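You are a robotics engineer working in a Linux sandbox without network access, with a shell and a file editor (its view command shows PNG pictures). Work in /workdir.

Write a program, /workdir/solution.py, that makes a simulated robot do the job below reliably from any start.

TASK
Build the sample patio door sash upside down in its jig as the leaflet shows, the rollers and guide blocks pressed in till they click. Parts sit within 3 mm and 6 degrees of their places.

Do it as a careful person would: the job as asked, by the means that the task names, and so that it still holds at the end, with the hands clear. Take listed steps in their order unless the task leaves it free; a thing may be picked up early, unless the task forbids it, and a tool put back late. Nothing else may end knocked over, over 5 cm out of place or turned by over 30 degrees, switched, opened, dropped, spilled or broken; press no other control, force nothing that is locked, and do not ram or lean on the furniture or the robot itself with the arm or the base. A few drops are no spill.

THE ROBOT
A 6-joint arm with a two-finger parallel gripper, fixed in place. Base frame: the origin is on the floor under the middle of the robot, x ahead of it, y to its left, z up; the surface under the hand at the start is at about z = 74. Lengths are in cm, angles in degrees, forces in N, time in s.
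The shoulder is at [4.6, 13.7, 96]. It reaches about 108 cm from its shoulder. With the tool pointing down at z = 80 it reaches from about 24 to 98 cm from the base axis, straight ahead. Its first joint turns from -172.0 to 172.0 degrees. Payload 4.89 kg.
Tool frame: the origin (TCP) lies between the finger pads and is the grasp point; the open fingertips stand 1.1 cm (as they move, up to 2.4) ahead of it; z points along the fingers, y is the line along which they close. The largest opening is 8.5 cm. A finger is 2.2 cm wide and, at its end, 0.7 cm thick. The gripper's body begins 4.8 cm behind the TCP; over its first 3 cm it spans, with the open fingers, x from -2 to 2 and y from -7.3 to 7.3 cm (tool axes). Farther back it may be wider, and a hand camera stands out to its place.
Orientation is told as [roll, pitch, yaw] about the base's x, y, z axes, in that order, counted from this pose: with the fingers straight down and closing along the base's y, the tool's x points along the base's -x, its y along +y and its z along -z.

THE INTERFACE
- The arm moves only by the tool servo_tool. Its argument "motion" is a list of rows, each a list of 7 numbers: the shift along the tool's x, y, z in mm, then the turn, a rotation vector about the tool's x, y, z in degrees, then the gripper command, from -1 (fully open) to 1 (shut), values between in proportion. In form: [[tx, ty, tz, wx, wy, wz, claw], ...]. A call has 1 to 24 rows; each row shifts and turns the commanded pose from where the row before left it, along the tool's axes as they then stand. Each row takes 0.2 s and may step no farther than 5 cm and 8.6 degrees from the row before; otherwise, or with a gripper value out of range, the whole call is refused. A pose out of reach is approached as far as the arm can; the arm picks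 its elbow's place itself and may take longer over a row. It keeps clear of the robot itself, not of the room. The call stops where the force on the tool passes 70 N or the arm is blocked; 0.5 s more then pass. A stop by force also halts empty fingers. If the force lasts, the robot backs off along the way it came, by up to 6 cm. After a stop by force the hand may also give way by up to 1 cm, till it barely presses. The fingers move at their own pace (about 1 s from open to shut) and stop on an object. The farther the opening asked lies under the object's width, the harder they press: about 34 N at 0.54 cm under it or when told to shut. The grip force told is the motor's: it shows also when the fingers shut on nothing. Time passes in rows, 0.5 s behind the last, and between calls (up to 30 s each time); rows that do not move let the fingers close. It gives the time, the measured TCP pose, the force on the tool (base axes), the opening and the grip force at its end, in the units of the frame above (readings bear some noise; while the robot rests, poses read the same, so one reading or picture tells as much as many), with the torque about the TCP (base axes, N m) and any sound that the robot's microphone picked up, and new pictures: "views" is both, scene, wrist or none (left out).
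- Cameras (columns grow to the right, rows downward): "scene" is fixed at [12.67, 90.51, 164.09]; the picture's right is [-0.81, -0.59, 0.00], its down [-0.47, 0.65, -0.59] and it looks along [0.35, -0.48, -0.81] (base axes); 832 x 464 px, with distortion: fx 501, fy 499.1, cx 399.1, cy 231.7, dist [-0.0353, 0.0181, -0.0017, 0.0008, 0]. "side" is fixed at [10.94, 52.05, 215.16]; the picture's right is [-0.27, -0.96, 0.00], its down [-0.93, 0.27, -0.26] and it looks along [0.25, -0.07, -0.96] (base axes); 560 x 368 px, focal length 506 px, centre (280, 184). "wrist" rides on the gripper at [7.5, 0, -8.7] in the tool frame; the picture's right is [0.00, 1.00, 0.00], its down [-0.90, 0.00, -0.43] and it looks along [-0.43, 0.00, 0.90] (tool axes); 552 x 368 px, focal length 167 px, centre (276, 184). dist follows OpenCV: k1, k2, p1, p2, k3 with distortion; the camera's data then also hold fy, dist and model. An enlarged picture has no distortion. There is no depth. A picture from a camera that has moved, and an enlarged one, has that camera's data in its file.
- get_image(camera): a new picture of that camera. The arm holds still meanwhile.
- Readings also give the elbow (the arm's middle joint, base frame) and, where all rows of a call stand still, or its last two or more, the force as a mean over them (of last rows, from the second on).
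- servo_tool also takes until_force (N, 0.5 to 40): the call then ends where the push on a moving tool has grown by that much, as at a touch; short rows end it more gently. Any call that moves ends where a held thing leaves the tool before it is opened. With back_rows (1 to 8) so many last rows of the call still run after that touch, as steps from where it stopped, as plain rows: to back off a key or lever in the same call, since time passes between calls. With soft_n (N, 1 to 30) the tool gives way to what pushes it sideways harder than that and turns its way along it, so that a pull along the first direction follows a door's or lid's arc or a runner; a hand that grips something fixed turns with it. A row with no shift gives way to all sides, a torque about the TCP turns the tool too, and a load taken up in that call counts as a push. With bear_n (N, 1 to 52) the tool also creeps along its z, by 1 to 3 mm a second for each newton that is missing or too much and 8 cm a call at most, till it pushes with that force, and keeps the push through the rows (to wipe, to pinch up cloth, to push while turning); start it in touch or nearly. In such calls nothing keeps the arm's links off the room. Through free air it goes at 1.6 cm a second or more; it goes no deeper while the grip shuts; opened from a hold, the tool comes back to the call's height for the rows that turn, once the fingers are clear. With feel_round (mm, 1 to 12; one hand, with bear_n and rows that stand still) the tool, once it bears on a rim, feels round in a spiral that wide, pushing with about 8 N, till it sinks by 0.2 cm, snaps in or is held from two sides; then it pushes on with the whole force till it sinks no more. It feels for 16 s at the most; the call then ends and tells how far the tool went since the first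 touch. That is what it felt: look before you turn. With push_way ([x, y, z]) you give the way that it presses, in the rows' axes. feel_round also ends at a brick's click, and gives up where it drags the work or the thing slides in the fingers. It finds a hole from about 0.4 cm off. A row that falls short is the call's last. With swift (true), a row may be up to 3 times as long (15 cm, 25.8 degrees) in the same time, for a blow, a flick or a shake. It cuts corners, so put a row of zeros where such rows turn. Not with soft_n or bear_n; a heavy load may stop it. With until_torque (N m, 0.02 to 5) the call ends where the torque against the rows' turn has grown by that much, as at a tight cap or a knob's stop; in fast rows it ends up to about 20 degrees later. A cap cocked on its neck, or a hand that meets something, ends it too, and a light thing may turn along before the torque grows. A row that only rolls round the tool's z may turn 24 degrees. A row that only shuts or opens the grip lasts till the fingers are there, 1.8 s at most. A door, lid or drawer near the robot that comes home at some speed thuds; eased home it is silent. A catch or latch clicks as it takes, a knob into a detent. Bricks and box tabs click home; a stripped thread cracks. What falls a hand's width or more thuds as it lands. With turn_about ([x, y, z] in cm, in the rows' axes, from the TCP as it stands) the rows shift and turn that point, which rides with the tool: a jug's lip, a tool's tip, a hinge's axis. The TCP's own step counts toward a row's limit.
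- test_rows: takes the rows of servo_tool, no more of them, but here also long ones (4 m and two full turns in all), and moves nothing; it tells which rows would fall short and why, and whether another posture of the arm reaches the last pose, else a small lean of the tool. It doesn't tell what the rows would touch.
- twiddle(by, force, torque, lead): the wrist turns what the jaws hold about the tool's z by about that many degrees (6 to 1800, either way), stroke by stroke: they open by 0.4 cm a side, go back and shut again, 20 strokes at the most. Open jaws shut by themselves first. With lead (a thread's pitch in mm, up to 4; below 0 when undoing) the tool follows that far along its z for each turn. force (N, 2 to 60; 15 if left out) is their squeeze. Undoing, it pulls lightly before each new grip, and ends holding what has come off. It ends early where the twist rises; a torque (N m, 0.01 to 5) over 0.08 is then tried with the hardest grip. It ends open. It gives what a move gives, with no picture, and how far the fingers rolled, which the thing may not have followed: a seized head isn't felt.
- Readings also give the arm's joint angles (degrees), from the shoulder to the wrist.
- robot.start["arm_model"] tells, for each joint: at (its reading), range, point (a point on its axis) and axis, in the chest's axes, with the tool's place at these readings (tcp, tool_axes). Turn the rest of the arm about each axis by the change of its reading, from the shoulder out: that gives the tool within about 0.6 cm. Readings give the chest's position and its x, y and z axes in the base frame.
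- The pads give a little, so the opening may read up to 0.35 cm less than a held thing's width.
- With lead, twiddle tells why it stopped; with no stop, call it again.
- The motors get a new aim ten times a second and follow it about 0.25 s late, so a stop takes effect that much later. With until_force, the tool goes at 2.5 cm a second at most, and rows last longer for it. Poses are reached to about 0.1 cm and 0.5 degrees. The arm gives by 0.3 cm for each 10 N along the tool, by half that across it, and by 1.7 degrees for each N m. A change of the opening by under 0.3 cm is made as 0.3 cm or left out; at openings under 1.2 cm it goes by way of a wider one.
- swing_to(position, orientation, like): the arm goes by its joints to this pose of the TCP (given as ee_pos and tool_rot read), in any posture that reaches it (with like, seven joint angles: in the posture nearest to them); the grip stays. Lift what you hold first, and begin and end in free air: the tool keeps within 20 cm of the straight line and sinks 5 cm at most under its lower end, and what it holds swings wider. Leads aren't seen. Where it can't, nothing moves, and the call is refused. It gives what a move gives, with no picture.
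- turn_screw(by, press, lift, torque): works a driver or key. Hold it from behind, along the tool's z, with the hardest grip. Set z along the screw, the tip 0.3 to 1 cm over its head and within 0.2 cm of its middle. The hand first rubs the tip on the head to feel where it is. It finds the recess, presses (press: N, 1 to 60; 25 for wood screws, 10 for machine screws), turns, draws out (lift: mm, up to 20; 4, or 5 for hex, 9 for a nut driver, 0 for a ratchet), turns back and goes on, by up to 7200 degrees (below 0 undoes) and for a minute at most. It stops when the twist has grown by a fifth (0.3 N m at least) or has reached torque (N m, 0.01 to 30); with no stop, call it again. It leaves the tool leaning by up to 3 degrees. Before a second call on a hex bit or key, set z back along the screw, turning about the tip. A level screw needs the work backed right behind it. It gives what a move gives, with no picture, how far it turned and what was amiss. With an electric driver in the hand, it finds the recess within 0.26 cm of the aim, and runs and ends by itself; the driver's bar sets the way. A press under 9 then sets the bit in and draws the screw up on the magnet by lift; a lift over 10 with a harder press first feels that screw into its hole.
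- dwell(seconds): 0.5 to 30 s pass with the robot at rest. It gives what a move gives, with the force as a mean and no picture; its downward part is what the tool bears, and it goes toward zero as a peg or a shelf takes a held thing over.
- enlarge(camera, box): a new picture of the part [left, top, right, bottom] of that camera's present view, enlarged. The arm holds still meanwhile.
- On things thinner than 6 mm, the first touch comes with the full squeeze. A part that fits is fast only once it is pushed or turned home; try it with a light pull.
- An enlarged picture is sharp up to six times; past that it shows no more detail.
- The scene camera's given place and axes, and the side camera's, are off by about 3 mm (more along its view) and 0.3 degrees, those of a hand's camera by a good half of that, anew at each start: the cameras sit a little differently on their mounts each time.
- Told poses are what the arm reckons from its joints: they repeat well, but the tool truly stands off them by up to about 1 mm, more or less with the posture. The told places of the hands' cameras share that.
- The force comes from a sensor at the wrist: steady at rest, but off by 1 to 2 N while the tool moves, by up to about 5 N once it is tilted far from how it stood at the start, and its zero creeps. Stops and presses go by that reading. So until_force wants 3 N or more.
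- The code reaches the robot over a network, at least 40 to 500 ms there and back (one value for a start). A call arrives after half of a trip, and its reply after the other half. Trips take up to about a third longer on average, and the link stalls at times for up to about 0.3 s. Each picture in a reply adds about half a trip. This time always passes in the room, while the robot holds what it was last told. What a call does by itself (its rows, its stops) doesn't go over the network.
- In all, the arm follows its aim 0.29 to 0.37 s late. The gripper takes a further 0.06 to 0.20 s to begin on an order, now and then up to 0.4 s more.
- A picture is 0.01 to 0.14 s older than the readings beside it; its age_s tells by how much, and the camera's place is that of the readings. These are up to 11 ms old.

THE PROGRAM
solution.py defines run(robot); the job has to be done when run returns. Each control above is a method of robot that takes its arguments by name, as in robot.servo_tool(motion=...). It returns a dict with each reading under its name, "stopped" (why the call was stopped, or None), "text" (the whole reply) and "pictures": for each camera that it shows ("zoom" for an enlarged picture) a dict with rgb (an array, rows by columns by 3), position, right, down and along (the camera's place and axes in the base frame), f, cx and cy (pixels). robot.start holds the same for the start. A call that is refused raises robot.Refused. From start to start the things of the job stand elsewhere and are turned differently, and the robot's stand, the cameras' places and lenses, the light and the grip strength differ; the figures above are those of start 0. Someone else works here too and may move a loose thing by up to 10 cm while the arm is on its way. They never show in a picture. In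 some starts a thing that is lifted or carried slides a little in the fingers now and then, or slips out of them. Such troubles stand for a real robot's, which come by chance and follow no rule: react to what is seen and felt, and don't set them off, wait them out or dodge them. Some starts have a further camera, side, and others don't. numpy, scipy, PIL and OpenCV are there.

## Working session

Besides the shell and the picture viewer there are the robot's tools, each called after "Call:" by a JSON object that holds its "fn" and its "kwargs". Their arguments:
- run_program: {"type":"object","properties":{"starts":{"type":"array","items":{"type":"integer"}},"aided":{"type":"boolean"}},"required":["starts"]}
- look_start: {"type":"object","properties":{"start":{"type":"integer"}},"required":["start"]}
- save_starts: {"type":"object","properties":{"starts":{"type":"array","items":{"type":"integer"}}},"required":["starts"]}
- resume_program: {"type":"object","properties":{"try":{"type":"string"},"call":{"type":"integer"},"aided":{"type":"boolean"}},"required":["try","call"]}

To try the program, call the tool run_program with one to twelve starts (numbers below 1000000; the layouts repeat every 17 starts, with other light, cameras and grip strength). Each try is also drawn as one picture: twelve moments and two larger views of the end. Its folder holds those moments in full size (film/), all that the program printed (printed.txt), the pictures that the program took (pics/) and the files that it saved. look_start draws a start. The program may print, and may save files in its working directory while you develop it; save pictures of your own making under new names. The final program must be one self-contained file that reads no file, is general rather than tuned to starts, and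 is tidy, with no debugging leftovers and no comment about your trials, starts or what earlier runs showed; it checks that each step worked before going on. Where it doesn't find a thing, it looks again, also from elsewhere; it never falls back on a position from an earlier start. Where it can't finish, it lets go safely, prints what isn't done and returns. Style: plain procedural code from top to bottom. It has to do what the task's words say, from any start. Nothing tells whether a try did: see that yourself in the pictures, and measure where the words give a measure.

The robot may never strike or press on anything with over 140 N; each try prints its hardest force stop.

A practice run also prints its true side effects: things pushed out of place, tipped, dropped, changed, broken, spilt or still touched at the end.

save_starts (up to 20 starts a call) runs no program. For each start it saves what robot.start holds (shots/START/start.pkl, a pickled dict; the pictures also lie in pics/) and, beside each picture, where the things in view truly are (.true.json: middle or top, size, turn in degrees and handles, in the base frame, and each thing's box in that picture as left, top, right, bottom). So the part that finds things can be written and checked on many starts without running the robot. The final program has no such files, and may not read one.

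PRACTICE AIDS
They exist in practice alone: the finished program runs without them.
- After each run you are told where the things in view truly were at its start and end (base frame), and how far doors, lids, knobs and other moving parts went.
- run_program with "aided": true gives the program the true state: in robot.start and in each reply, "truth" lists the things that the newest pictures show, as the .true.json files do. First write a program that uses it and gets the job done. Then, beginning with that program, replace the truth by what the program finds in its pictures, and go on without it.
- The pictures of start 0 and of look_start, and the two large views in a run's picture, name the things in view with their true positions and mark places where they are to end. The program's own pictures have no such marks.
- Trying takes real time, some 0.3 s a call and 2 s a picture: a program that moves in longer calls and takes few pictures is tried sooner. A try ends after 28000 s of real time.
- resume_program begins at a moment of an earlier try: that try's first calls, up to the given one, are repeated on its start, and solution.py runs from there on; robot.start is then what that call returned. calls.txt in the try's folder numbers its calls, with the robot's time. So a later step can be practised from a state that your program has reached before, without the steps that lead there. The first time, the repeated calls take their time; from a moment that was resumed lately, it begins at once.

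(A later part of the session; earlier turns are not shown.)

Call:
{"fn": "run_program", "kwargs": {"starts": [0,1,2,3,4,5,7,8,10,11], "aided": true}}

```text
start 0: the program ran to its end; ended at 1174 s after 543 calls; force stops 0; side effects: none; picture: runs/059_start0/film.png
truly, at the start (base frame, cm): head rail middle [46.0, 69.7, 75.6], turned -92.0 degrees; corner peg middle [51.1, 71.7, 76.5], turned 2.0 degrees; corner peg middle [50.3, 53.8, 76.5], turned 32.0 degrees; corner peg middle [41.0, 56.9, 76.5], turned -129.0 degrees; corner peg middle [64.7, 80.7, 76.5], turned 114.0 degrees; sash stile middle [62.5, 19.0, 80.0], turned -43.0 degrees; sash stile middle [67.4, 34.1, 80.0], turned 73.0 degrees; acrylic pane middle [57.2, 67.4, 81.5], turned -90.0 degrees; roller rail middle [43.3, 39.2, 76.2], turned -97.0 degrees; dust seal middle [43.3, 3.6, 75.2], turned -63.0 degrees; sash roller middle [48.5, 21.9, 74.7], turned -135.0 degrees; guide block middle [64.1, 24.6, 75.1], turned 112.0 degrees; sash roller middle [78.2, 35.8, 74.7], turned -90.0 degrees; guide block middle [49.2, 15.1, 75.1], turned 136.0 degrees; oil bottle middle [67.0, -4.3, 78.9], turned -90.0 degrees; track brush middle [63.7, -10.3, 78.3], turned -90.0 degrees
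truly, at the end (base frame, cm): head rail middle [58.5, 42.6, 76.4], turned -90.0 degrees; corner peg middle [58.6, 52.4, 89.9], turned 90.0 degrees; corner peg middle [58.6, 52.5, 77.9], turned 0.0 degrees; corner peg middle [58.6, 32.6, 77.9], turned -180.0 degrees; corner peg middle [58.6, 32.6, 89.9], turned 0.0 degrees; sash stile middle [58.6, 52.5, 84.0], turned -90.0 degrees; sash stile middle [58.6, 32.7, 84.0], turned 90.0 degrees; acrylic pane middle [58.6, 42.5, 83.9], turned -90.0 degrees; roller rail middle [58.6, 42.5, 92.2], turned -90.0 degrees; dust seal middle [66.4, 25.1, 75.2], turned -85.0 degrees; sash roller middle [58.7, 37.0, 93.9], turned 90.0 degrees; guide block middle [58.7, 32.6, 94.3], turned 91.0 degrees; sash roller middle [58.6, 48.0, 93.9], turned 91.0 degrees; guide block middle [58.6, 52.4, 94.3], turned 179.0 degrees; oil bottle middle [67.0, -4.3, 78.9], turned -90.0 degrees; track brush middle [63.7, -10.3, 78.3], turned -90.0 degrees
Stopped: row 1 steps farther than a row can; nothing moved
While clearing away: the dust seal is not where it was
Not done: dust seal

start 1: the program ran to its end; ended at 1540 s after 746 calls; force stops 0; side effects: none; picture: runs/059_start1/film.png
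truly, at the start (base frame, cm): head rail middle [50.6, 76.7, 75.6], turned 83.0 degrees; corner peg middle [45.0, 73.8, 76.5], turned -115.0 degrees; corner peg middle [57.5, 78.8, 76.5], turned 100.0 degrees; corner peg middle [45.3, 49.3, 76.5], turned -143.0 degrees; corner peg middle [53.1, 40.8, 76.5], turned 173.0 degrees; sash stile middle [50.4, 47.7, 80.0], turned 116.0 degrees; sash stile middle [70.0, 20.8, 80.0], turned 102.0 degrees; acrylic pane middle [64.1, 74.6, 81.5], turned -94.0 degrees; roller rail middle [44.1, 34.3, 76.2], turned -95.0 degrees; dust seal middle [78.2, 17.5, 75.2], turned -78.0 degrees; sash roller middle [49.4, 16.3, 74.7], turned 65.0 degrees; guide block middle [73.5, 36.6, 75.1], turned 131.0 degrees; sash roller middle [57.1, 17.3, 74.7], turned -7.0 degrees; guide block middle [58.2, 26.1, 75.1], turned 56.0 degrees
truly, at the end (base frame, cm): head rail middle [58.5, 47.6, 76.4], turned 90.0 degrees; corner peg middle [58.5, 57.5, 77.9], turned -90.0 degrees; corner peg middle [58.5, 37.6, 89.9], turned 90.0 degrees; corner peg middle [58.5, 57.5, 89.9], turned -180.0 degrees; sash stile middle [58.5, 57.5, 84.0], turned -90.0 degrees; sash stile middle [58.6, 37.6, 84.0], turned 90.0 degrees; acrylic pane middle [58.5, 47.5, 83.9], turned 90.0 degrees; roller rail middle [58.5, 47.6, 92.2], turned -90.0 degrees; dust seal middle [58.5, 47.6, 94.4], turned -90.0 degrees; sash roller middle [58.5, 53.1, 93.9], turned 90.0 degrees; guide block middle [58.5, 57.5, 94.3], turned 91.0 degrees; sash roller middle [58.5, 42.1, 93.9], turned 90.0 degrees; guide block middle [58.5, 37.7, 94.3], turned 90.0 degrees; leaflet middle [76.1, 64.2, 88.7], turned -91.0 degrees; pane holder middle [64.3, 74.6, 75.5], turned -94.0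 degrees
The sash is built.

start 2: the program ran to its end; ended at 1460 s after 777 calls; force stops 0; side effects: ss roller1 was dropped, not set down; ss sill was dropped, not set down; ss roller0 was dropped, not set down; picture: runs/059_start2/film.png
truly, at the start (base frame, cm): head rail middle [49.1, 61.5, 75.6], turned -95.0 degrees; corner peg middle [55.2, 72.3, 76.5], turned 9.0 degrees; corner peg middle [54.3, 58.7, 76.5], turned 31.0 degrees; corner peg middle [63.0, 56.3, 76.5], turned 113.0 degrees; corner peg middle [72.2, 71.6, 76.5], turned -40.0 degrees; sash stile middle [53.8, 13.1, 80.0], turned -12.0 degrees; sash stile middle [71.7, 31.4, 80.0], turned -172.0 degrees; acrylic pane middle [70.4, 60.0, 81.5], turned -80.0 degrees; roller rail middle [51.9, 32.7, 76.2], turned -81.0 degrees; dust seal middle [59.1, -5.5, 75.2], turned -7.0 degrees; sash roller middle [79.4, 5.3, 74.7], turned 124.0 degrees; guide block middle [59.1, 3.0, 75.1], turned -162.0 degrees; sash roller middle [72.8, 25.7, 74.7], turned 7.0 degrees; guide block middle [74.1, 16.1, 75.1], turned -135.0 degrees
truly, at the end (base frame, cm): head rail middle [63.5, 32.5, 76.4], turned 90.0 degrees; corner peg middle [63.5, 22.6, 77.9], turned -90.0 degrees; corner peg middle [63.4, 42.4, 89.9], turned 0.0 degrees; corner peg middle [63.5, 42.4, 77.9], turned 90.0 degrees; corner peg middle [63.5, 22.6, 89.9], turned 0.0 degrees; sash stile middle [63.5, 42.4, 84.0], turned -90.0 degrees; sash stile middle [63.4, 22.6, 84.0], turned 90.0 degrees; acrylic pane middle [63.4, 32.6, 83.9], turned -90.0 degrees; roller rail middle [63.5, 32.5, 92.2], turned -90.0 degrees; dust seal middle [63.5, 32.5, 94.4], turned 90.0 degrees; sash roller middle [63.4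, 38.0, 93.9], turned 90.0 degrees; guide block middle [79.6, 15.0, 75.1], turned 0.0 degrees; sash roller middle [63.5, 27.0, 93.9], turned 90.0 degrees; guide block middle [63.5, 22.6, 94.3], turned -90.0 degrees; leaflet middle [82.9, 52.5, 88.7], turned -90.0 degrees; pane holder middle [70.8, 60.0, 75.5], turned -80.0 degrees
FAILED second guide block the second guide block could not be brought to its place
The sash is built.

start 3: the program ran to its end; ended at 763 s after 388 calls; force stops 0; side effects: none; picture: runs/059_start3/film.png
truly, at the start (base frame, cm): head rail middle [58.8, 56.7, 75.6], turned 114.0 degrees; corner peg middle [70.7, 63.6, 76.5], turned -122.0 degrees; corner peg middle [71.5, 55.5, 76.5], turned 103.0 degrees; corner peg middle [83.6, 52.6, 76.5], turned -9.0 degrees; corner peg middle [53.5, 39.1, 76.5], turned -105.0 degrees; sash stile middle [68.5, 8.3, 80.0], turned 175.0 degrees; sash stile middle [69.9, 14.2, 80.0], turned -145.0 degrees; acrylic pane middle [78.6, 62.2, 81.5], turned -89.0 degrees; roller rail middle [60.2, 30.4, 76.2], turned -81.0 degrees; dust seal middle [91.7, 24.9, 75.2], turned -89.0 degrees; sash roller middle [68.9, -2.2, 74.7], turned -1.0 degrees; guide block middle [68.0, 21.8, 75.1], turned -170.0 degrees; sash roller middle [81.0, 12.1, 74.7], turned -113.0 degrees; guide block middle [59.9, 16.0, 75.1], turned -91.0 degrees
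truly, at the end (base frame, cm): head rail middle [73.5, 32.5, 76.4], turned 90.0 degrees; corner peg middle [73.5, 22.6, 89.9], turned -90.0 degrees; corner peg middle [73.5, 42.4, 77.9], turned 90.0 degrees; corner peg middle [73.5, 42.4, 89.9], turned -90.0 degrees; corner peg middle [73.5, 22.6, 77.9], turned -180.0 degrees; sash stile middle [73.5, 22.6, 84.0], turned 90.0 degrees; sash stile middle [73.5, 42.3, 84.0], turned -91.0 degrees; acrylic pane middle [73.5, 32.5, 83.9], turned -90.0 degrees; roller rail middle [73.5, 32.5, 92.2], turned -90.0 degrees; dust seal middle [73.5, 32.5, 94.4], turned -90.0 degrees; sash roller middle [73.4, 27.0, 93.9], turned 90.0 degrees; guide block middle [73.5, 42.4, 94.3], turned -180.0 degrees; sash roller middle [73.5, 38.0, 93.9], turned 90.0 degrees; guide block middle [73.4, 22.6, 94.3], turned -90.0 degrees; leaflet middle [93.0, 52.7, 88.7], turned -89.0 degrees; pane holder middle [78.9, 62.2, 75.5], turned -89.0 degrees
The sash is built.

start 4: the program ran to its end; ended at 853 s after 423 calls; force stops 0; side effects: none; picture: runs/059_start4/film.png
truly, at the start (base frame, cm): head rail middle [49.0, 65.0, 75.6], turned -90.0 degrees; corner peg middle [54.5, 54.0, 76.5], turned 97.0 degrees; corner peg middle [49.1, 44.4, 76.5], turned 99.0 degrees; corner peg middle [54.3, 49.4, 76.5], turned 150.0 degrees; corner peg middle [53.1, 66.3, 76.5], turned -58.0 degrees; sash stile middle [54.5, 0.2, 80.0], turned -97.0 degrees; sash stile middle [62.5, 11.9, 80.0], turned 66.0 degrees; acrylic pane middle [67.5, 68.9, 81.5], turned -92.0 degrees; roller rail middle [52.2, 30.0, 76.2], turned -77.0 degrees; dust seal middle [76.3, 19.9, 75.2], turned -165.0 degrees; sash roller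 middle [64.5, 19.1, 74.7], turned -144.0 degrees; guide block middle [53.6, 11.9, 75.1], turned -152.0 degrees; sash roller middle [47.6, 12.6, 74.7], turned 57.0 degrees; guide block middle [80.9, 25.0, 75.1], turned -139.0 degrees
truly, at the end (base frame, cm): head rail middle [63.5, 37.5, 76.4], turned -90.0 degrees; corner peg middle [63.6, 47.4, 77.9], turned 90.0 degrees; corner peg middle [63.5, 27.6, 77.9], turned 90.0 degrees; corner peg middle [63.6, 47.5, 89.9], turned 0.0 degrees; corner peg middle [63.5, 27.6, 89.9], turned -90.0 degrees; sash stile middle [63.6, 47.4, 84.0], turned -90.0 degrees; sash stile middle [63.5, 27.6, 84.0], turned 90.0 degrees; acrylic pane middle [63.6, 37.6, 83.9], turned -90.0 degrees; roller rail middle [63.5, 37.6, 92.2], turned -90.0 degrees; dust seal middle [63.6, 37.6, 94.4], turned -90.0 degrees; sash roller middle [63.5, 43.1, 93.9], turned 90.0 degrees; guide block middle [63.6, 47.5, 94.3], turned 179.0 degrees; sash roller middle [63.5, 32.1, 93.9], turned 90.0 degrees; guide block middle [63.5, 27.7, 94.3], turned -90.0 degrees; leaflet middle [81.9, 53.6, 88.7], turned -95.0 degrees
The sash is built.

start 5: the program ran to its end; ended at 286 s after 177 calls; force stops 0; side effects: none; picture: runs/059_start5/film.png
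truly, at the start (base frame, cm): head rail middle [61.8, 73.2, 75.6], turned -101.0 degrees; corner peg middle [55.6, 82.4, 76.5], turned 109.0 degrees; corner peg middle [81.6, 46.6, 76.5], turned -62.0 degrees; corner peg middle [65.9, 47.5, 76.5], turned 75.0 degrees; corner peg middle [69.6, 73.7, 76.5], turned 47.0 degrees; sash stile middle [89.2, 27.3, 80.0], turned 130.0 degrees; sash stile middle [77.2, 28.8, 80.0], turned 128.0 degrees; acrylic pane middle [78.9, 72.7, 81.5], turned -115.0 degrees; roller rail middle [60.5, 44.8, 76.2], turned -96.0 degrees; dust seal middle [81.9, 39.3, 75.2], turned -156.0 degrees; sash roller middle [68.0, 13.0, 74.7], turned 34.0 degrees; guide block middle [66.2, 21.8, 75.1], turned -43.0 degrees; sash roller middle [59.3, 26.2, 74.7], turned 113.0 degrees; guide block middle [73.8, 20.9, 75.1], turned 26.0 degrees
truly, at the end (base frame, cm): head rail middle [66.1, 53.1, 75.3], turned -89.0 degrees; corner peg middle [55.6, 82.4, 76.5], turned 109.0 degrees; corner peg middle [81.6, 46.6, 76.5], turned -62.0 degrees; corner peg middle [69.6, 27.9, 76.5], turned -89.0 degrees; corner peg middle [69.6, 73.7, 76.5], turned 47.0 degrees; sash stile middle [89.2, 27.3, 80.0], turned 130.0 degrees; sash stile middle [77.2, 28.8, 80.0], turned 128.0 degrees; acrylic pane middle [78.9, 72.7, 81.5], turned -115.0 degrees; roller rail middle [60.5, 44.8, 76.2], turned -96.0 degrees; dust seal middle [81.9, 39.3, 75.2], turned -156.0 degrees; sash roller middle [68.0, 13.0, 74.7], turned 34.0 degrees; guide block middle [66.2, 21.8, 75.1], turned -43.0 degrees; sash roller middle [59.3, 26.2, 74.7], turned 113.0 degrees; guide block middle [73.8, 20.9, 75.1], turned 26.0 degrees
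FAILED head rail the head rail could not be brought to its place
Stopped: the head rail could not be brought to its place
Not done: head rail, first lower peg, second lower peg, first stile, second stile, pane, first upper peg, second upper peg, roller rail, first roller, second roller, first guide block, second guide block, dust seal

start 7: the program ran to its end; ended at 1390 s after 689 calls; force stops 0; side effects: none; picture: runs/059_start7/film.png
truly, at the start (base frame, cm): head rail middle [50.1, 59.4, 75.6], turned -87.0 degrees; corner peg middle [55.9, 55.6, 76.5], turned -33.0 degrees; corner peg middle [55.6, 64.6, 76.5], turned 164.0 degrees; corner peg middle [55.6, 38.6, 76.5], turned -144.0 degrees; corner peg middle [54.3, 43.8, 76.5], turned 27.0 degrees; sash stile middle [48.3, 21.2, 80.0], turned 82.0 degrees; sash stile middle [47.8, 4.9, 80.0], turned 86.0 degrees; acrylic pane middle [68.7, 60.0, 81.5], turned -90.0 degrees; roller rail middle [54.2, 21.8, 76.2], turned -86.0 degrees; dust seal middle [67.1, -4.7, 75.2], turned 165.0 degrees; sash roller middle [47.5, 14.9, 74.7], turned -167.0 degrees; guide block middle [76.5, 17.8, 75.1], turned 139.0 degrees; sash roller middle [70.0, 7.9, 74.7], turned 115.0 degrees; guide block middle [72.0, 15.9, 75.1], turned 159.0 degrees; oil bottle middle [72.0, -14.3, 78.9], turned -90.0 degrees; track brush middle [68.7, -20.3, 78.3], turned -90.0 degrees
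truly, at the end (base frame, cm): head rail middle [63.5, 32.5, 76.4], turned -90.0 degrees; corner peg middle [63.5, 42.5, 89.9], turned 0.0 degrees; corner peg middle [63.5, 42.5, 77.9], turned -180.0 degrees; corner peg middle [63.5, 22.6, 89.9], turned 90.0 degrees; corner peg middle [63.5, 22.7, 77.9], turned 0.0 degrees; sash stile middle [63.5, 42.4, 84.0], turned -90.0 degrees; sash stile middle [63.5, 22.7, 84.0], turned 90.0 degrees; acrylic pane middle [63.5, 32.5, 83.9], turned -90.0 degrees; roller rail middle [63.5, 32.5, 92.2], turned 90.0 degrees; dust seal middle [51.6, 3.0, 75.8], turned 121.0 degrees; sash roller middle [63.5, 27.0, 93.9], turned -89.0 degrees; guide block middle [63.5, 42.4, 94.3], turned 91.0 degrees; sash roller middle [63.5, 38.0, 93.9], turned 90.0 degrees; guide block middle [63.5, 22.6, 94.3], turned -179.0 degrees
FAILED dust seal the dust seal could not be brought to its place
While clearing away: the place is out of reach
The sash is built.

start 8: the program ran to its end; ended at 1640 s after 779 calls; force stops 0; side effects: none; picture: runs/059_start8/film.png
truly, at the start (base frame, cm): head rail middle [64.2, 58.8, 75.6], turned -91.0 degrees; corner peg middle [68.6, 72.0, 76.5], turned -116.0 degrees; corner peg middle [56.0, 59.4, 76.5], turned -29.0 degrees; corner peg middle [81.2, 48.8, 76.5], turned -17.0 degrees; corner peg middle [77.3, 73.8, 76.5], turned 136.0 degrees; sash stile middle [86.1, 25.0, 80.0], turned 151.0 degrees; sash stile middle [74.9, 9.8, 80.0], turned -147.0 degrees; acrylic pane middle [75.8, 62.3, 81.5], turned -99.0 degrees; roller rail middle [62.5, 34.3, 76.2], turned -103.0 degrees; dust seal middle [57.9, 19.3, 75.2], turned -143.0 degrees; sash roller middle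 [84.7, 3.1, 74.7], turned 137.0 degrees; guide block middle [87.4, 13.0, 75.1], turned 103.0 degrees; sash roller middle [80.6, 17.7, 74.7], turned 109.0 degrees; guide block middle [57.0, 13.6, 75.1], turned -40.0 degrees
truly, at the end (base frame, cm): head rail middle [73.5, 37.6, 76.4], turned -90.0 degrees; corner peg middle [73.5, 47.4, 77.9], turned -90.0 degrees; corner peg middle [73.5, 47.4, 89.9], turned 0.0 degrees; corner peg middle [73.6, 27.6, 77.9], turned 0.0 degrees; corner peg middle [73.6, 27.6, 89.9], turned 180.0 degrees; sash stile middle [73.5, 47.5, 84.0], turned -90.0 degrees; sash stile middle [73.6, 27.6, 84.0], turned 90.0 degrees; acrylic pane middle [73.6, 37.6, 83.9], turned -90.0 degrees; roller rail middle [73.6, 37.5, 92.2], turned -90.0 degrees; dust seal middle [73.6, 37.6, 94.4], turned -90.0 degrees; sash roller middle [73.5, 43.0, 93.9], turned 90.0 degrees; guide block middle [73.6, 27.6, 94.3], turned 89.0 degrees; sash roller middle [73.6, 32.0, 93.9], turned 90.0 degrees; guide block middle [73.5, 47.4, 94.3], turned 91.0 degrees; leaflet middle [92.0, 58.7, 88.7], turned -91.0 degrees; pane holder middle [76.2, 62.4, 75.5], turned -99.0 degrees
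The sash is built.

start 10: the program ran to its end; ended at 1185 s after 653 calls; force stops 0; side effects: none; picture: runs/059_start10/film.png
truly, at the start (base frame, cm): head rail middle [52.3, 65.4, 75.6], turned -85.0 degrees; corner peg middle [62.2, 62.8, 76.5], turned 110.0 degrees; corner peg middle [58.5, 68.1, 76.5], turned 171.0 degrees; corner peg middle [60.7, 55.2, 76.5], turned 107.0 degrees; corner peg middle [68.3, 19.9, 76.5], turned -49.0 degrees; sash stile middle [59.0, 38.6, 80.0], turned 122.0 degrees; sash stile middle [61.7, -3.5, 80.0], turned 123.0 degrees; acrylic pane middle [75.3, 62.4, 81.5], turned -83.0 degrees; roller rail middle [52.5, 40.2, 76.2], turned -98.0 degrees; dust seal middle [77.3, 36.2, 75.2], turned 140.0 degrees; sash roller middle [58.6, 19.4, 74.7], turned -61.0 degrees; guide block middle [78.0, 22.4, 75.1], turned -33.0 degrees; sash roller middle [70.2, 12.7, 74.7], turned 50.0 degrees; guide block middle [63.4, 9.2, 75.1], turned 110.0 degrees; oil bottle middle [77.0, -9.3, 78.9], turned -90.0 degrees; track brush middle [73.7, -15.3, 78.3], turned -90.0 degrees
truly, at the end (base frame, cm): head rail middle [68.5, 37.6, 76.4], turned 90.0 degrees; corner peg middle [68.5, 47.5, 77.9], turned 90.0 degrees; corner peg middle [68.5, 47.6, 89.9], turned 1.0 degrees; corner peg middle [68.6, 27.7, 89.9], turned -89.0 degrees; corner peg middle [68.6, 27.7, 77.9], turned 0.0 degrees; sash stile middle [68.6, 27.8, 84.0], turned 90.0 degrees; sash stile middle [68.5, 47.6, 84.0], turned -90.0 degrees; acrylic pane middle [68.5, 37.7, 83.9], turned -90.0 degrees; roller rail middle [68.6, 37.6, 92.2], turned -90.0 degrees; dust seal middle [68.6, 37.6, 94.4], turned 90.0 degrees; sash roller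 middle [68.5, 43.1, 93.9], turned 90.0 degrees; guide block middle [68.7, 27.7, 94.3], turned 1.0 degrees; sash roller middle [68.6, 32.1, 93.9], turned 91.0 degrees; guide block middle [68.5, 47.5, 94.3], turned 91.0 degrees; leaflet middle [88.1, 57.9, 88.7], turned -91.0 degrees; pane holder middle [75.6, 62.5, 75.5], turned -83.0 degrees
The sash is built.

start 11: the program ran to its end; ended at 1686 s after 938 calls; force stops 0; side effects: none; picture: runs/059_start11/film.png
truly, at the start (base frame, cm): head rail middle [54.1, 70.6, 75.6], turned -91.0 degrees; corner peg middle [66.6, 79.9, 76.5], turned 123.0 degrees; corner peg middle [77.1, 55.7, 76.5], turned 80.0 degrees; corner peg middle [49.3, 59.4, 76.5], turned -90.0 degrees; corner peg middle [71.9, 81.1, 76.5], turned 69.0 degrees; sash stile middle [61.6, 7.3, 80.0], turned 117.0 degrees; sash stile middle [90.8, 34.1, 80.0], turned 66.0 degrees; acrylic pane middle [63.6, 68.2, 81.5], turned -122.0 degrees; roller rail middle [55.7, 44.8, 76.2], turned -106.0 degrees; dust seal middle [56.2, 11.2, 75.2], turned 8.0 degrees; sash roller middle [70.9, 21.5, 74.7], turned -61.0 degrees; guide block middle [62.1, 20.4, 75.1], turned -2.0 degrees; sash roller middle [81.0, 37.2, 74.7], turned 100.0 degrees; guide block middle [72.8, 15.5, 75.1], turned -70.0 degrees; oil bottle middle [77.0, -4.3, 78.9], turned -90.0 degrees; track brush middle [73.7, -10.3, 78.3], turned -90.0 degrees
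truly, at the end (base frame, cm): 
FAILED second guide block the second guide block could not be brought to its place
FAILED dust seal the dust seal could not be brought to its place
The sash is built.
```

```bash
cd /workdir; ls; ls dev; wc -l src/*.py; ls runs | tail -30; cat dev/ev.sh
```

```text
dev
pics
runs
shots
solution.py
src
start0
base.py
base2.py
bench0.py
build.py
ed.py
ev.sh
final_037.py
fitlib.py
hooks.py
lib.py
m_a.py
m_b.py
m_c.py
m_cal.py
m_common.py
m_d.py
m_drop.py
m_drop1.py
m_one.py
m_pane0.py
m_res.py
m_side.py
m_survey.py
mont.py
ortho.py
pic.py
rep.sh
seeat.py
solution_053.py
src_028
src_031
src_037
src_041
src_042
src_050
src_053
src_058
t1.py
t10.py
t11.py
t12.py
t13.py
t14.py
t15.py
t16.py
t17.py
t18.py
t2.py
t3.py
t4.py
t5.py
t6.py
t7.py
t8.py
t9.py
  145 src/a_geometry.py
   87 src/a_parts.py
  260 src/b_arm.py
  176 src/c_vision.py
  491 src/d_survey.py
  233 src/e_grasp.py
  585 src/f_task.py
 1977 total
053_start113
053_start114
053_start115
053_start116
054_start117
054_start118
054_start119
054_start120
054_start121
054_start122
054_start123
054_start124
054_start125
054_start126
054_start127
054_start128
055_start125
056_start128
057_start125
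058_start128
059_start0
059_start1
059_start10
059_start11
059_start2
059_start3
059_start4
059_start5
059_start7
059_start8
#!/bin/bash
# events of a run, from the first trouble on
for d in "$@"; do echo "== $d"; grep -nE 'STEP|TROUBLE|survey|stopped' $d/o.txt | grep -v 'changed by as much' | sed -e 's/  */ /g' -e 's/\[[0-9]*\] //' | awk '/STEP/{if(!t){last=$0;next}} /TROUBLE|stopped/{if(!t&&last)print last; t=3} /STEP/{t--} {print}' | cut -c1-${W:-170} | head -${N:-24}; done
```

```bash
cd /workdir; cat src/a_geometry.py src/a_parts.py src/b_arm.py
```

```text
"""Builds the sample patio door sash upside down in its jig.

Lengths are in cm, angles in degrees. A pose is a 4 x 4 matrix. A box is a pose whose
axes are scaled by the box's half sizes.
"""
import collections
import functools
import itertools
from types import SimpleNamespace as Record

import cv2
import numpy as np
from numpy.linalg import inv, norm
from scipy.ndimage import gaussian_filter1d
from scipy.spatial.transform import Rotation

robot = None
arm = Record()
world = Record()


class Trouble(Exception):
    """A step did not go as planned."""


# ---------------------------------------------------------------- geometry

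def frame(position=(0, 0, 0), turn=(0, 0, 0)):
    pose = np.eye(4)
    pose[:3, :3] = cv2.Rodrigues(np.radians(turn))[0]
    pose[:3, 3] = position
    return pose


def turned(x=0, y=0, z=0):
    return frame(turn=(x, y, z))


def raised(pose, height):
    return frame((0, 0, height)) @ pose


def apply(pose, points):
    return np.asarray(points, float) @ pose[:3, :3].T + pose[:3, 3]


def unit(vectors):
    return vectors / np.maximum(norm(vectors, axis=-1, keepdims=True), 1e-9)


def turn_of(pose):
    return Rotation.from_matrix(pose[:3, :3]).as_rotvec(degrees=True)


def apart(a, b):
    """Distance and angle between two poses."""
    return np.array([norm(a[:3, 3] - b[:3, 3]), norm(turn_of(inv(a) @ b))])


def level(pose, height):
    """A pose stood upright at a height, with the heading of its x."""
    return frame((*pose[:2, 3], height), (0, 0, np.degrees(np.arctan2(pose[1, 0], pose[0, 0]))))


def box(x, y, z):
    low, high = np.array([x, y, z], float).T
    return frame((low + high) / 2) * [*np.abs(high - low) / 2, 1]


def extent(boxes):
    return np.abs(boxes[..., :3, 0]) + np.abs(boxes[..., :3, 1]) + np.abs(boxes[..., :3, 2])


def lowest(boxes):
    return (boxes[..., 2, 3] - extent(boxes)[..., 2]).min(-1)


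def clearance(groups, obstacles, enough=4.0):
    """The least gap between each group of boxes and the obstacles, by separating axes."""
    least = np.full(len(groups), float(enough))
    middles, reaches = groups[..., :3, 3].transpose(2, 0, 1), extent(groups).transpose(2, 0, 1) + enough
    lows, highs = middles - reaches, middles + reaches
    for obstacle, half in zip(obstacles, extent(obstacles)):
        low, high = (obstacle[:3, 3] + sign * half for sign in (-1, 1))
        near = (lows[2] < high[2]) & (lows[1] < high[1]) & (highs[1] > low[1]) & (lows[0] < high[0]) & (highs[0] > low[0])
        group, member = np.nonzero(near & (highs[2] > low[2]))
        if not len(group):
            continue
        size = norm(obstacle[:3, :3], axis=0)
        local = (inv(obstacle / [*size, 1]) @ groups[group, member])[:, :3].transpose(2, 1, 0)
        edges, offset = local[:3], local[3]
        crossed = [np.array([0 * e[0], e[2], -e[1]]) for e in edges] + [np.array([e[2], 0 * e[0], -e[0]]) for e in edges]
        axes = np.array([*np.eye(3)[:, :, None] + 0 * offset, *edges, *crossed, *[np.array([e[1], -e[0], 0 * e[0]]) for e in edges]])
        spans = np.abs(np.einsum('akn,ekn->ean', axes, local))
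        lengths = np.sqrt(np.einsum('akn,akn->an', axes, axes))
        gaps = (spans[3] - spans[0] - spans[1] - spans[2] - np.einsum('akn,k->an', np.abs(axes), size) - 1e-6) / (lengths + 1e-12)
        np.minimum.at(least, group, gaps.max(0))
    return least


# ---------------------------------------------------------------- shapes
# A shape has edges (two ends and the normals of the two faces that meet there)
# and convex solids (sets of half spaces) that hide what lies behind them.

def rectangle(half_x, half_y, x=0):
    return np.array([[half_x, half_y], [-half_x, half_y], [-half_x, -half_y], [half_x, -half_y]]) + [x, 0]


def loft(*levels):
    """The convex solid through outlines that are given as (height, outline) from below."""
    rings = [np.c_[outline, np.full(len(outline), z)] for z, outline in levels]
    sides = [unit(np.cross(np.roll(a, -1, 0) - a, b - a)) for a, b in zip(rings, rings[1:])]
    up = np.tile([0, 0, 1.0], (len(rings[0]), 1))
    faces = [-up, *sides, up]
    edges = [np.stack([r, np.roll(r, -1, 0), faces[i], faces[i + 1]], 1) for i, r in enumerate(rings)]
    edges += [np.stack([a, b, n, np.roll(n, 1, 0)], 1) for a, b, n in zip(rings, rings[1:], sides)]
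    normals = np.vstack([*sides, -up[:1], up[:1]])
    return Record(edges=np.vstack(edges), solids=[np.c_[normals, (normals @ np.vstack(rings).T).max(1)]])


def prism(outline, bottom, top):
    return loft((bottom, outline), (top, outline))


def rim(outline, z):
    """The outline of an opening in the face at height z, which looks away from the middle."""
    ring = np.c_[outline, np.full(len(outline), z)]
    normal = np.tile([0, 0, np.sign(z)], (len(ring), 1))
    return Record(edges=np.stack([ring, np.roll(ring, -1, 0), normal, normal], 1), solids=[])


def join(*shapes):
    return Record(edges=np.vstack([s.edges for s in shapes]), solids=[h for s in shapes for h in s.solids])


def moved(shape, pose):
    edges = shape.edges @ pose[:3, :3].T
    edges[:, :2] += pose[:3, 3]
    return Record(edges=edges, solids=[h * [1, 1, 1, -1] @ inv(pose) * [1, 1, 1, -1] for h in shape.solids])


def solid_of(some_box):
    axes = unit(some_box[:3, :3].T)
    normals = np.vstack([axes, -axes])
    return np.c_[normals, normals @ some_box[:3, 3] + np.tile(norm(some_box[:3, :3], axis=0), 2)]


# ---------------------------------------------------------------- the things of the job
# A part's frame lies in its middle, with z up as it stands in the jig.

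HALF_TURN = [turned(z=0), turned(z=180)]
QUARTER_TURNS = [turned(z=90 * k) for k in range(4)]
FACES_UP = [turned(x=90 * k) for k in range(4)] + [turned(y=90), turned(y=-90)]
CUBE_TURNS = [frame(turn=turn) for turn in Rotation.create_group('O').as_rotvec(degrees=True)]
SOCKET = 9.9
ROLLER_POCKET = 5.5
BOARD = 0.8


def kind_of(name, size, shape, colour, alike, boxes=None, bulk=None, opaque=None):
    """alike are the turns that leave a thing looking the same; bulk is the box that has its colour."""
    half = np.array(size) / 2
    whole = box(*zip(-half, half))
    return Record(name=name, half=half, shape=shape, colour=colour, alike=alike,
                  boxes=np.array(boxes or [whole]), bulk=whole if bulk is None else bulk, opaque=opaque or boxes or [whole])


def rail_shape(half_height, *openings):
    sockets = [rectangle(0.83, 0.83, x) for x in (-SOCKET, SOCKET)] + [rectangle(8.83, 0.36)]
    grooved = -half_height if openings else half_height
    return join(prism(rectangle(11.5, 1.3), -half_height, half_height),
                *[rim(outline, grooved) for outline in sockets], *[rim(outline, half_height) for outline in openings])


def stile_shape():
    notch = [[1.6, -0.365], [1.1, -0.365], [1.1, 0.365], [1.6, 0.365]]
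    shape = join(prism(np.vstack([rectangle(1.6, 1.3), notch]), -6, 6), *[rim(rectangle(0.83, 0.83), z) for z in (-6, 6)])
    shape.solids = prism(rectangle(1.6, 1.3), -6, 6).solids
    return shape


def pane_shape():
    shape = join(prism(rectangle(8.7, 6.7), -0.3, 0.3), *[rim(rectangle(7.9, 5.9), z) for z in (-0.3, 0.3)])
    shape.solids = []
    return moved(shape, turned(x=90))


def roller_shape():
    angles = np.radians(np.arange(0, 360, 15))
    wheel = prism(1.7 * np.c_[np.cos(angles), np.sin(angles)], -0.36, 0.36)
    wheel.edges = wheel.edges[:2 * len(angles)]
    body = loft((-1.85, rectangle(2.36, 0.56)), (-1.63, rectangle(2.51, 0.71)), (0.54, rectangle(2.51, 0.71)))
    return join(body, moved(wheel, frame((0, 0, 0.15), (90, 0, 0))))


def jig_shape():
    def block(half_x, half_y, x, y):
        return moved(loft((0.8, rectangle(half_x, half_y)), (2.15, rectangle(half_x, half_y)),
                          (2.45, rectangle(half_x - 0.2, half_y - 0.2))), frame((x, y, 0)))
    return join(prism(rectangle(14, 4.45), 0, 0.8), *[block(0.71, 2.7, 12.29 * x, 0) for x in (-1, 1)],
                *[block(2.5, 0.7, 8.835 * x, 2.05 * y) for x in (-1, 1) for y in (-1, 1)])


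HEAD_RAIL = kind_of('head rail', (23, 2.6, 3.2), rail_shape(1.6), 'dark', HALF_TURN)
ROLLER_RAIL = kind_of('roller rail', (23, 2.6, 4.4), rail_shape(
    2.2, rectangle(1.83, 0.73), *[rectangle(0.71, 0.71, x) for x in (-SOCKET, SOCKET)],
    *[rectangle(2.53, 0.73, x) for x in (-ROLLER_POCKET, ROLLER_POCKET)]), 'dark', HALF_TURN)
PEG = kind_of('corner peg', (1.6, 1.6, 5), loft(
    (-2.5, rectangle(0.64, 0.64)), (-2.22, rectangle(0.8, 0.8)), (2.22, rectangle(0.8, 0.8)), (2.5, rectangle(0.64, 0.64))),
    'white', QUARTER_TURNS + [turn @ turned(x=180) for turn in QUARTER_TURNS])
STILE = kind_of('stile', (3.2, 2.6, 12), stile_shape(), 'dark', [turned(), turned(x=180)])
PANE = kind_of('pane', (17.4, 0.6, 13.4), pane_shape(), 'dark', HALF_TURN + [turn @ turned(x=180) for turn in HALF_TURN],
               opaque=[turn @ bar for turn in (turned(), turned(y=180))
                       for bar in (box((-8.7, 8.7), (-0.3, 0.3), (5.9, 6.7)), box((7.9, 8.7), (-0.3, 0.3), (-6.7, 6.7)))])
ROLLER_BOXES = [box((-2.5, 2.5), (-0.7, 0.7), (-1.85, 0.5)), box((-1.5, 1.5), (-0.42, 0.42), (0.5, 1.85))]
ROLLER = kind_of('roller', (5, 1.4, 3.7), roller_shape(), 'silver', HALF_TURN, ROLLER_BOXES, ROLLER_BOXES[0])
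GUIDE = kind_of('guide block', (2.2, 2.2, 2.2), join(
    loft((-1.1, rectangle(0.57, 0.57)), (-0.87, rectangle(0.7, 0.7)), (0.08, rectangle(0.7, 0.7))),
    loft((0.08, rectangle(1.1, 1.1)), (0.87, rectangle(1.1, 1.1)), (1.1, rectangle(0.95, 0.95)))), 'dark', QUARTER_TURNS,
    [box((-1.1, 1.1), (-1.1, 1.1), (0.1, 1.1)), box((-0.68, 0.68), (-0.68, 0.68), (-1.1, 0.1))])
SEAL = kind_of('dust seal', (3.6, 1.4, 2.4), join(prism(rectangle(1.67, 0.58), 0.22, 1.13), loft(
    (-1.2, rectangle(1.66, 0.56)), (-0.98, rectangle(1.8, 0.7)), (0.22, rectangle(1.8, 0.7)))), 'grey', HALF_TURN)
JIG_BOXES = [box((-14, 14), (-4.45, 4.45), (0, 0.8)), box((6.3, 13), (-2.75, 2.75), (0, 2.45)),
             box((-13, -6.3), (-2.75, 2.75), (0, 2.45))]
JIG = kind_of('jig', (28, 8.9, 0), jig_shape(), 'wood', HALF_TURN, JIG_BOXES, JIG_BOXES[0])
HOLDER_BOXES = [box((-7, 7), (-3, 3), (0, 0.8)), box((-6, 6), (-1.8, 1.8), (0, 3))]
HOLDER = kind_of('pane holder', (14, 6, 0), join(prism(rectangle(7, 3), 0, 0.8), *[
    prism(rectangle(6, 0.7) + [0, y], 0.8, 3) for y in (-1.1, 1.1)]), 'wood', HALF_TURN, HOLDER_BOXES, HOLDER_BOXES[0])
LEAFLET = kind_of('leaflet', (0, 42, 0), moved(prism(rectangle(0.1, 21, 0.1), 0, 30.7), turned(y=16)), 'silver', [turned()],
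                  [turned(y=16) @ b for b in (box((0, 0.6), (-21, 21), (0, 30.7)), box((0, 12), (-10, 10), (0, 26)))])
STOCK = [(JIG, 1), (HOLDER, 1), (HEAD_RAIL, 1), (ROLLER_RAIL, 1), (PANE, 1), (STILE, 2),
         (PEG, 4), (ROLLER, 2), (GUIDE, 2), (SEAL, 1)]


# ---------------------------------------------------------------- the arm's geometry

POINTING_DOWN = turned(y=180)
UPPER_ARM, FOREARM, WRIST_ASIDE, WRIST_AHEAD, HAND_LENGTH = 42.5, 39.2, 13.35, 10.0, 24.2
JOINT_LOW = np.array([-165, -90, 14, -60, 25, -170])
JOINT_HIGH = np.array([165, 105, 158, 265, 155, 170])
FULL_OPENING = 8.52


def spin(axis, angles):
    a, b = {'x': (1, 2), 'y': (2, 0), 'z': (0, 1)}[axis]
    poses = np.tile(np.eye(4), (len(angles), 1, 1))
    poses[:, a, a] = poses[:, b, b] = np.cos(np.radians(angles))
    poses[:, b, a] = np.sin(np.radians(angles))
    poses[:, a, b] = -poses[:, b, a]
    return poses


def link_frames(joints):
    """Frames of forearm, first wrist link, second wrist link and tool for rows of joint angles."""
    j = np.atleast_2d(joints).T
    elbow = frame(arm.shoulder) @ spin('z', j[0]) @ spin('y', j[1]) @ frame((0, 0, UPPER_ARM)) @ spin('y', j[2])
    first = elbow @ frame((0, 0, FOREARM)) @ spin('y', -j[3])
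    second = first @ frame((WRIST_AHEAD, WRIST_ASIDE, 0)) @ spin('x', 90 - j[4])
    tool = second @ spin('z', -j[5]) @ frame((0, 0, -HAND_LENGTH)) @ POINTING_DOWN
    return elbow, first, second, tool


def joints_for(poses):
    """Joint angles for tool poses, with the elbow up, and whether each pose is in reach."""
    poses = np.reshape(poses, (-1, 4, 4))
    wrist = poses[:, :3, 3] - HAND_LENGTH * poses[:, :3, 2] - arm.shoulder
    radius = np.sqrt(np.maximum((wrist[:, :2] ** 2).sum(1) - WRIST_ASIDE ** 2, 1))
    pan = np.degrees(np.arctan2(wrist[:, 1], wrist[:, 0]) - np.arctan2(WRIST_ASIDE, radius))
    rest = spin('z', -pan) @ poses @ POINTING_DOWN
    pitch = np.arctan2(rest[:, 0, 2], rest[:, 2, 2])
    roll = np.arcsin(np.clip(-rest[:, 1, 2], -1, 1))
    twist = np.arctan2(rest[:, 1, 0], rest[:, 1, 1])
    out, up = radius - WRIST_AHEAD * np.cos(pitch), wrist[:, 2] + WRIST_AHEAD * np.sin(pitch)
    bend = np.arccos(np.clip((out ** 2 + up ** 2 - UPPER_ARM ** 2 - FOREARM ** 2) / (2 * UPPER_ARM * FOREARM), -1, 1))
    lean = np.arctan2(out, up) - np.arctan2(FOREARM * np.sin(bend), UPPER_ARM + FOREARM * np.cos(bend))
    joints = np.c_[pan, np.degrees(np.c_[lean, bend, lean + bend - pitch, np.pi / 2 - roll, -twist])]
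    return joints, ((joints > JOINT_LOW) & (joints < JOINT_HIGH)).all(1)


def fingertip(opening):
    """How far the fingertips stand ahead of the TCP."""
    return np.sqrt(5.715 ** 2 - (opening / 2 - 0.55) ** 2) - 3.27


@functools.lru_cache(None)
def hand_boxes(opening):
    tip, half = fingertip(opening), opening / 2
    boxes = [box((-2, 2), np.array([-1, 1]) * max(half + 3.2, 6.6), (-10, tip - 6.2)),
             box((-3.9, 3.9), (-4.3, 4.3), (-16, -6.8)),
             box((3, 10.5), (-2, 2), (-14.5, -8.2)),
             box((-7, -3), (-2.5, 2.5), (-14, -6.8))]
    for side in (-1, 1):
        boxes += [box((-1.1, 1.1), side * (half + np.array([0, 0.8])), (tip - 1.9, tip)),
                  box((-1.3, 1.3), side * (half + np.array([0, 1.6])), (tip - 3.6, tip - 1.9)),
                  box((-2, 2), side * (half + np.array([0, 3.1])), (tip - 6.2, tip - 3.6))]
    return np.array(boxes)


def arm_boxes(joints, carried):
    """The boxes of the arm's outer links and of what rides on the tool, for rows of joint angles."""
    elbow, first, second, tool = link_frames(joints)
    thick = np.array([-4.2, 4.2])
    links = [elbow @ box(thick, (-4.2, 5), (0, FOREARM + 4.2)),
             elbow @ box((-6, 6), (-6, 19), (-6, 12)),
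             first @ box(thick, (-6, WRIST_ASIDE + 4.2), thick),
             first @ box((-6, WRIST_AHEAD + 4.2), WRIST_ASIDE + thick, thick),
             second @ box(thick, thick, (-10, 6))]
    return np.concatenate([np.stack(links, 1), tool[:, None] @ carried], 1)


def carried_boxes():
    hand = hand_boxes(arm.opening)
    return np.concatenate([hand, arm.hold @ arm.load.kind.boxes]) if arm.load else hand


def others(*ignored):
    return [thing for thing in world.things if not any(thing is other for other in ignored)]


def loose_parts():
    return [thing for thing in world.things if not thing.built and thing.kind not in (JIG, HOLDER, LEAFLET)]


def obstacles(*ignored):
    return np.concatenate([world.keep_out] + [t.pose @ t.kind.boxes for t in others(arm.load, *ignored)])


def off_bench(boxes):
    """How far groups of boxes are from the bench. Only for a fallen pane may they come down between it and the robot's stand."""
    if not world.by_edge:
        return lowest(boxes) - world.top
    return clearance(boxes, np.array([world.bench @ box((-BENCH_DEPTH / 2 - 0.6, 60), (-200, 200), (-74, 0)),
                                      box((-16, 21), (-24, 19), (0, 84))]))


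# ---------------------------------------------------------------- moving

def told_pose(reply):
    pose = frame(reply['ee_pos'])
    pose[:3, :3] = Rotation.from_euler('xyz', reply['tool_rot'], degrees=True).as_matrix()
    return pose @ POINTING_DOWN


def line(start, end, step):
    """Poses from start to end, at most step apart and within the turn that a row allows."""
    distance, angle = apart(start, end)
    count = int(max(1, np.ceil(distance / step), np.ceil(angle / 8)))
    change = inv(start) @ end
    return [start @ frame(change[:3, 3] * k / count, turn_of(change) * k / count) for k in range(1, count + 1)]


def send(poses, options):
    """One call of the arm, with a row for each pose. Gives the poses that it passed, back from where it is now."""
    rows, aims = [], [arm.aim]
    for pose in poses:
        change = inv(aims[-1]) @ pose
        shift, turn = np.round(change[:3, 3], 2), np.round(turn_of(change), 1)
        rows.append([float(v) for v in (*shift * 10, *turn, arm.claw)])
        aims.append(aims[-1] @ frame(shift, turn))
    arm.reply = robot.servo_tool(motion=rows, **options)
    arm.opening, arm.aim, arm.told = arm.reply['gripper_width'], aims[-1], told_pose(arm.reply)
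    arm.snapped |= any(sound in str(arm.reply.get('heard')) for sound in ('snap', 'click'))
    arm.stopped = arm.reply['stopped'] or ('out of reach' if 'out of reach' in arm.reply['text'] else '')
    if arm.stopped:
        passed = [pose for a, b in zip(aims, aims[1:]) for pose in [a, *line(a, b, 0.1)]]
        nearest = min(passed, key=lambda pose: apart(pose, arm.told) @ [1, 0.1])
        arm.aim = nearest if (apart(nearest, arm.told) < (0.5, 2)).all() else arm.told
    note('  servo', len(rows), options or '', apart(arm.aim, arm.told), brief(arm.reply))  #DEV
    return aims[::-1]


def follow(poses, **options):
    """Leads the tool through the poses. Tells whether it came to the last."""
    for first in range(0, len(poses), 24):
        way_back = send(poses[first:first + 24], options)
        stopped = arm.stopped
        if arm.load and 'left the tool' in stopped:
            send([arm.aim] * 5, {})
        if arm.load and arm.opening < 0.3:
            world.things = others(arm.load)
            name, arm.load = arm.load.kind.name, None
            raise Trouble(f'the {name} slipped out of the fingers')
        if stopped == 'out of reach':
            raise Trouble('the place is out of reach')
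        if stopped:
            return False
        if (apart(arm.aim, arm.told) > (1.2, 4)).any():
            nearest = np.argmin([apart(pose, arm.told) @ [1, 0.1] for pose in way_back])
            send(way_back[1:nearest + 2], {})
            raise Trouble('something is in the way of the arm')
    return True


def move(*poses, step=2.0, **options):
    """Moves along straight lines."""
    return follow([p for a, b in zip((arm.aim, *poses), poses) for p in line(a, b, step)], **options)


def set_opening(opening):
    arm.claw = float(np.clip(1 - 2 * opening / FULL_OPENING, -1, 1))
    follow([arm.aim])


def settle(pose):
    """Goes to a pose with a last step that is large enough for the arm to follow it exactly."""
    return move(raised(pose, 0.35) @ turned(z=1.5), pose, pose, step=0.9)


def sweep(a, b, step):
    """Joint angles from a to b, so close that the tool moves about step from one to the next."""
    coarse = link_frames(np.linspace(a, b, 5))[3]
    shifts, turns = zip(*map(apart, coarse, coarse[1:]))
    return np.linspace(a, b, 1 + int(max(1, np.ceil(4 * max(max(shifts) / step, max(turns) / (1.8 * step))))))


def fall_risk(places):
    """How bad it is to lose a part at these places: the higher up and the nearer the bench's edge or the leaflet, the worse."""
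    x, y, height = np.moveaxis(apply(inv(world.bench), places), -1, 0)
    from_leaflet = norm(np.maximum(np.abs(apply(inv(world.leaflet.pose), places)[..., :2]) - (0, 21), 0), axis=-1)
    inside = np.min([x + BENCH_DEPTH / 2, BENCH_WIDTH / 2 - np.abs(y), from_leaflet - 4], 0)
    return height / 8 + 30 * np.exp(np.minimum(-inside / (0.3 * np.abs(height) + 1), 1))


def possible_ways(start, goal, rising):
    """Poses, and ways through them as rows of their numbers. A rising way keeps low till it is near the goal."""
    def above(pose):
        inward = unit((arm.shoulder - pose[:3, 3]) * [1, 1, 0])
        shifts = [inward * back + [0, 0, up] for back in (0, 8, 20) for up in (0, 2, 5, 9, 14, 19, 26, 36)]
        shifts += [inward * 3 + [0, side, up] for side in (-5, 5) for up in (3, 10, 22)]
        return [frame(shift) @ pose for shift in shifts]

    poses = above(start) + above(goal)
    last = len(poses) // 2
    ways = [(0, a, a, b, b, last) for a in range(last) for b in range(last, 2 * last)]
    poses.append(frame((-6, 0, 1.5)) @ goal)
    for x, y in itertools.product((-11, -6, 0, 11), (-24, -12, 0, 12, 24)) if rising else ():
        top, first = frame((x, y, 1.5)) @ goal, len(poses)
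        shift = (top - start)[:3, 3]
        poses += [top] + [frame((*shift[:2], up)) @ start for up in (2, 5, 9, 14, shift[2], shift[2] + 6)]
        ways += [(0, a, first + low, first + high, b, last) for low in (1, 2, 3, 4) for a in range(low + 1)
                 for high in (0, 5, 6) for b in (last, last + 2, 2 * last)]
    return poses, np.array(ways)


def route(start, goal, carried, around):
    """Joint angles at the corners of a clear way between two tool poses, or None. A load is kept where a fall does least harm."""
    def room(joints):
        boxes = arm_boxes(joints, carried)
        return np.minimum(clearance(boxes, around), off_bench(boxes))

    @functools.lru_cache(None)
    def gaps_on(a, b):
        joints = sweep(nodes[a], nodes[b], 1.5)
        return room(joints), link_frames(joints)[3][:, :3, 3]

    @functools.lru_cache(None)
    def clear(a, b, margin):
        gaps, spots = gaps_on(a, b) if a != b else (free[[a]], places[[a]])
        near_ends = [min(free[end], margin) - 0.3 + 0.15 * norm(spots - places[end], axis=1) for end in ends]
        return (gaps >= np.minimum(margin, np.minimum(*near_ends))).all()

    loaded = len(carried) > len(hand_boxes(0))
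    poses, ways = possible_ways(start, goal, loaded and goal[2, 3] > start[2, 3] + 10)
    nodes, reached = joints_for(poses)
    ends = ways[0, [0, -1]]
    reached[ends] = True
    places, free, ways = link_frames(nodes)[3][:, :3, 3], room(nodes), ways[reached[ways].all(1)]
    lengths = np.maximum(norm(np.diff(places[ways], axis=1), axis=-1), np.abs(np.diff(nodes[ways], axis=1)).max(-1) / 2.5)
    risks = fall_risk(np.linspace(places[ways[:, :-1]], places[ways[:, 1:]], 5)).mean(0) if loaded else 0
    costs = np.outer((1, 1.25 if loaded else 10, 100, 1000), (lengths * (1 + risks)).sum(1))
    for tier, k in zip(*np.unravel_index(costs.argsort(None), costs.shape)):
        way, margin = ways[k].tolist(), (3.0, 1.5, 0.7, 0.15)[tier]
        if all(clear(a, b, margin) for a, b in [*zip(way, way), *zip(way[::-1][1:], way[::-1])]):
            return [nodes[node] for node, _ in itertools.groupby(way)]
    return None


def travel(goal):
    """Goes to a pose along a clear way; slowly and by feel where it is tight or leads down among the things."""
    carried, around = carried_boxes(), obstacles()
    corners = route(arm.aim, goal, carried, around)
    if corners is None:
        raise Trouble('no clear way for the arm')
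    legs = [sweep(a, b, 3 if arm.load else 4.2) for a, b in zip(corners, corners[1:])]
    joints = np.vstack([corners[0]] + [rows for leg in legs for rows in (leg[1:], leg[-1])])
    boxes = arm_boxes(joints, carried)
    heights = lowest(boxes) - world.top
    wary = (clearance(boxes, around)[1:] < 1.2) | ((heights[1:] < 13) & (np.diff(heights) < -0.3))
    poses = zip(link_frames(joints[1:])[3], wary | np.r_[False, wary[:-1]])
    for slowly, stretch in itertools.groupby(poses, key=lambda item: item[1]):
        if not follow([pose for pose, _ in stretch], **(dict(until_force=12) if slowly else {})):
            raise Trouble('the arm was stopped on its way')
```

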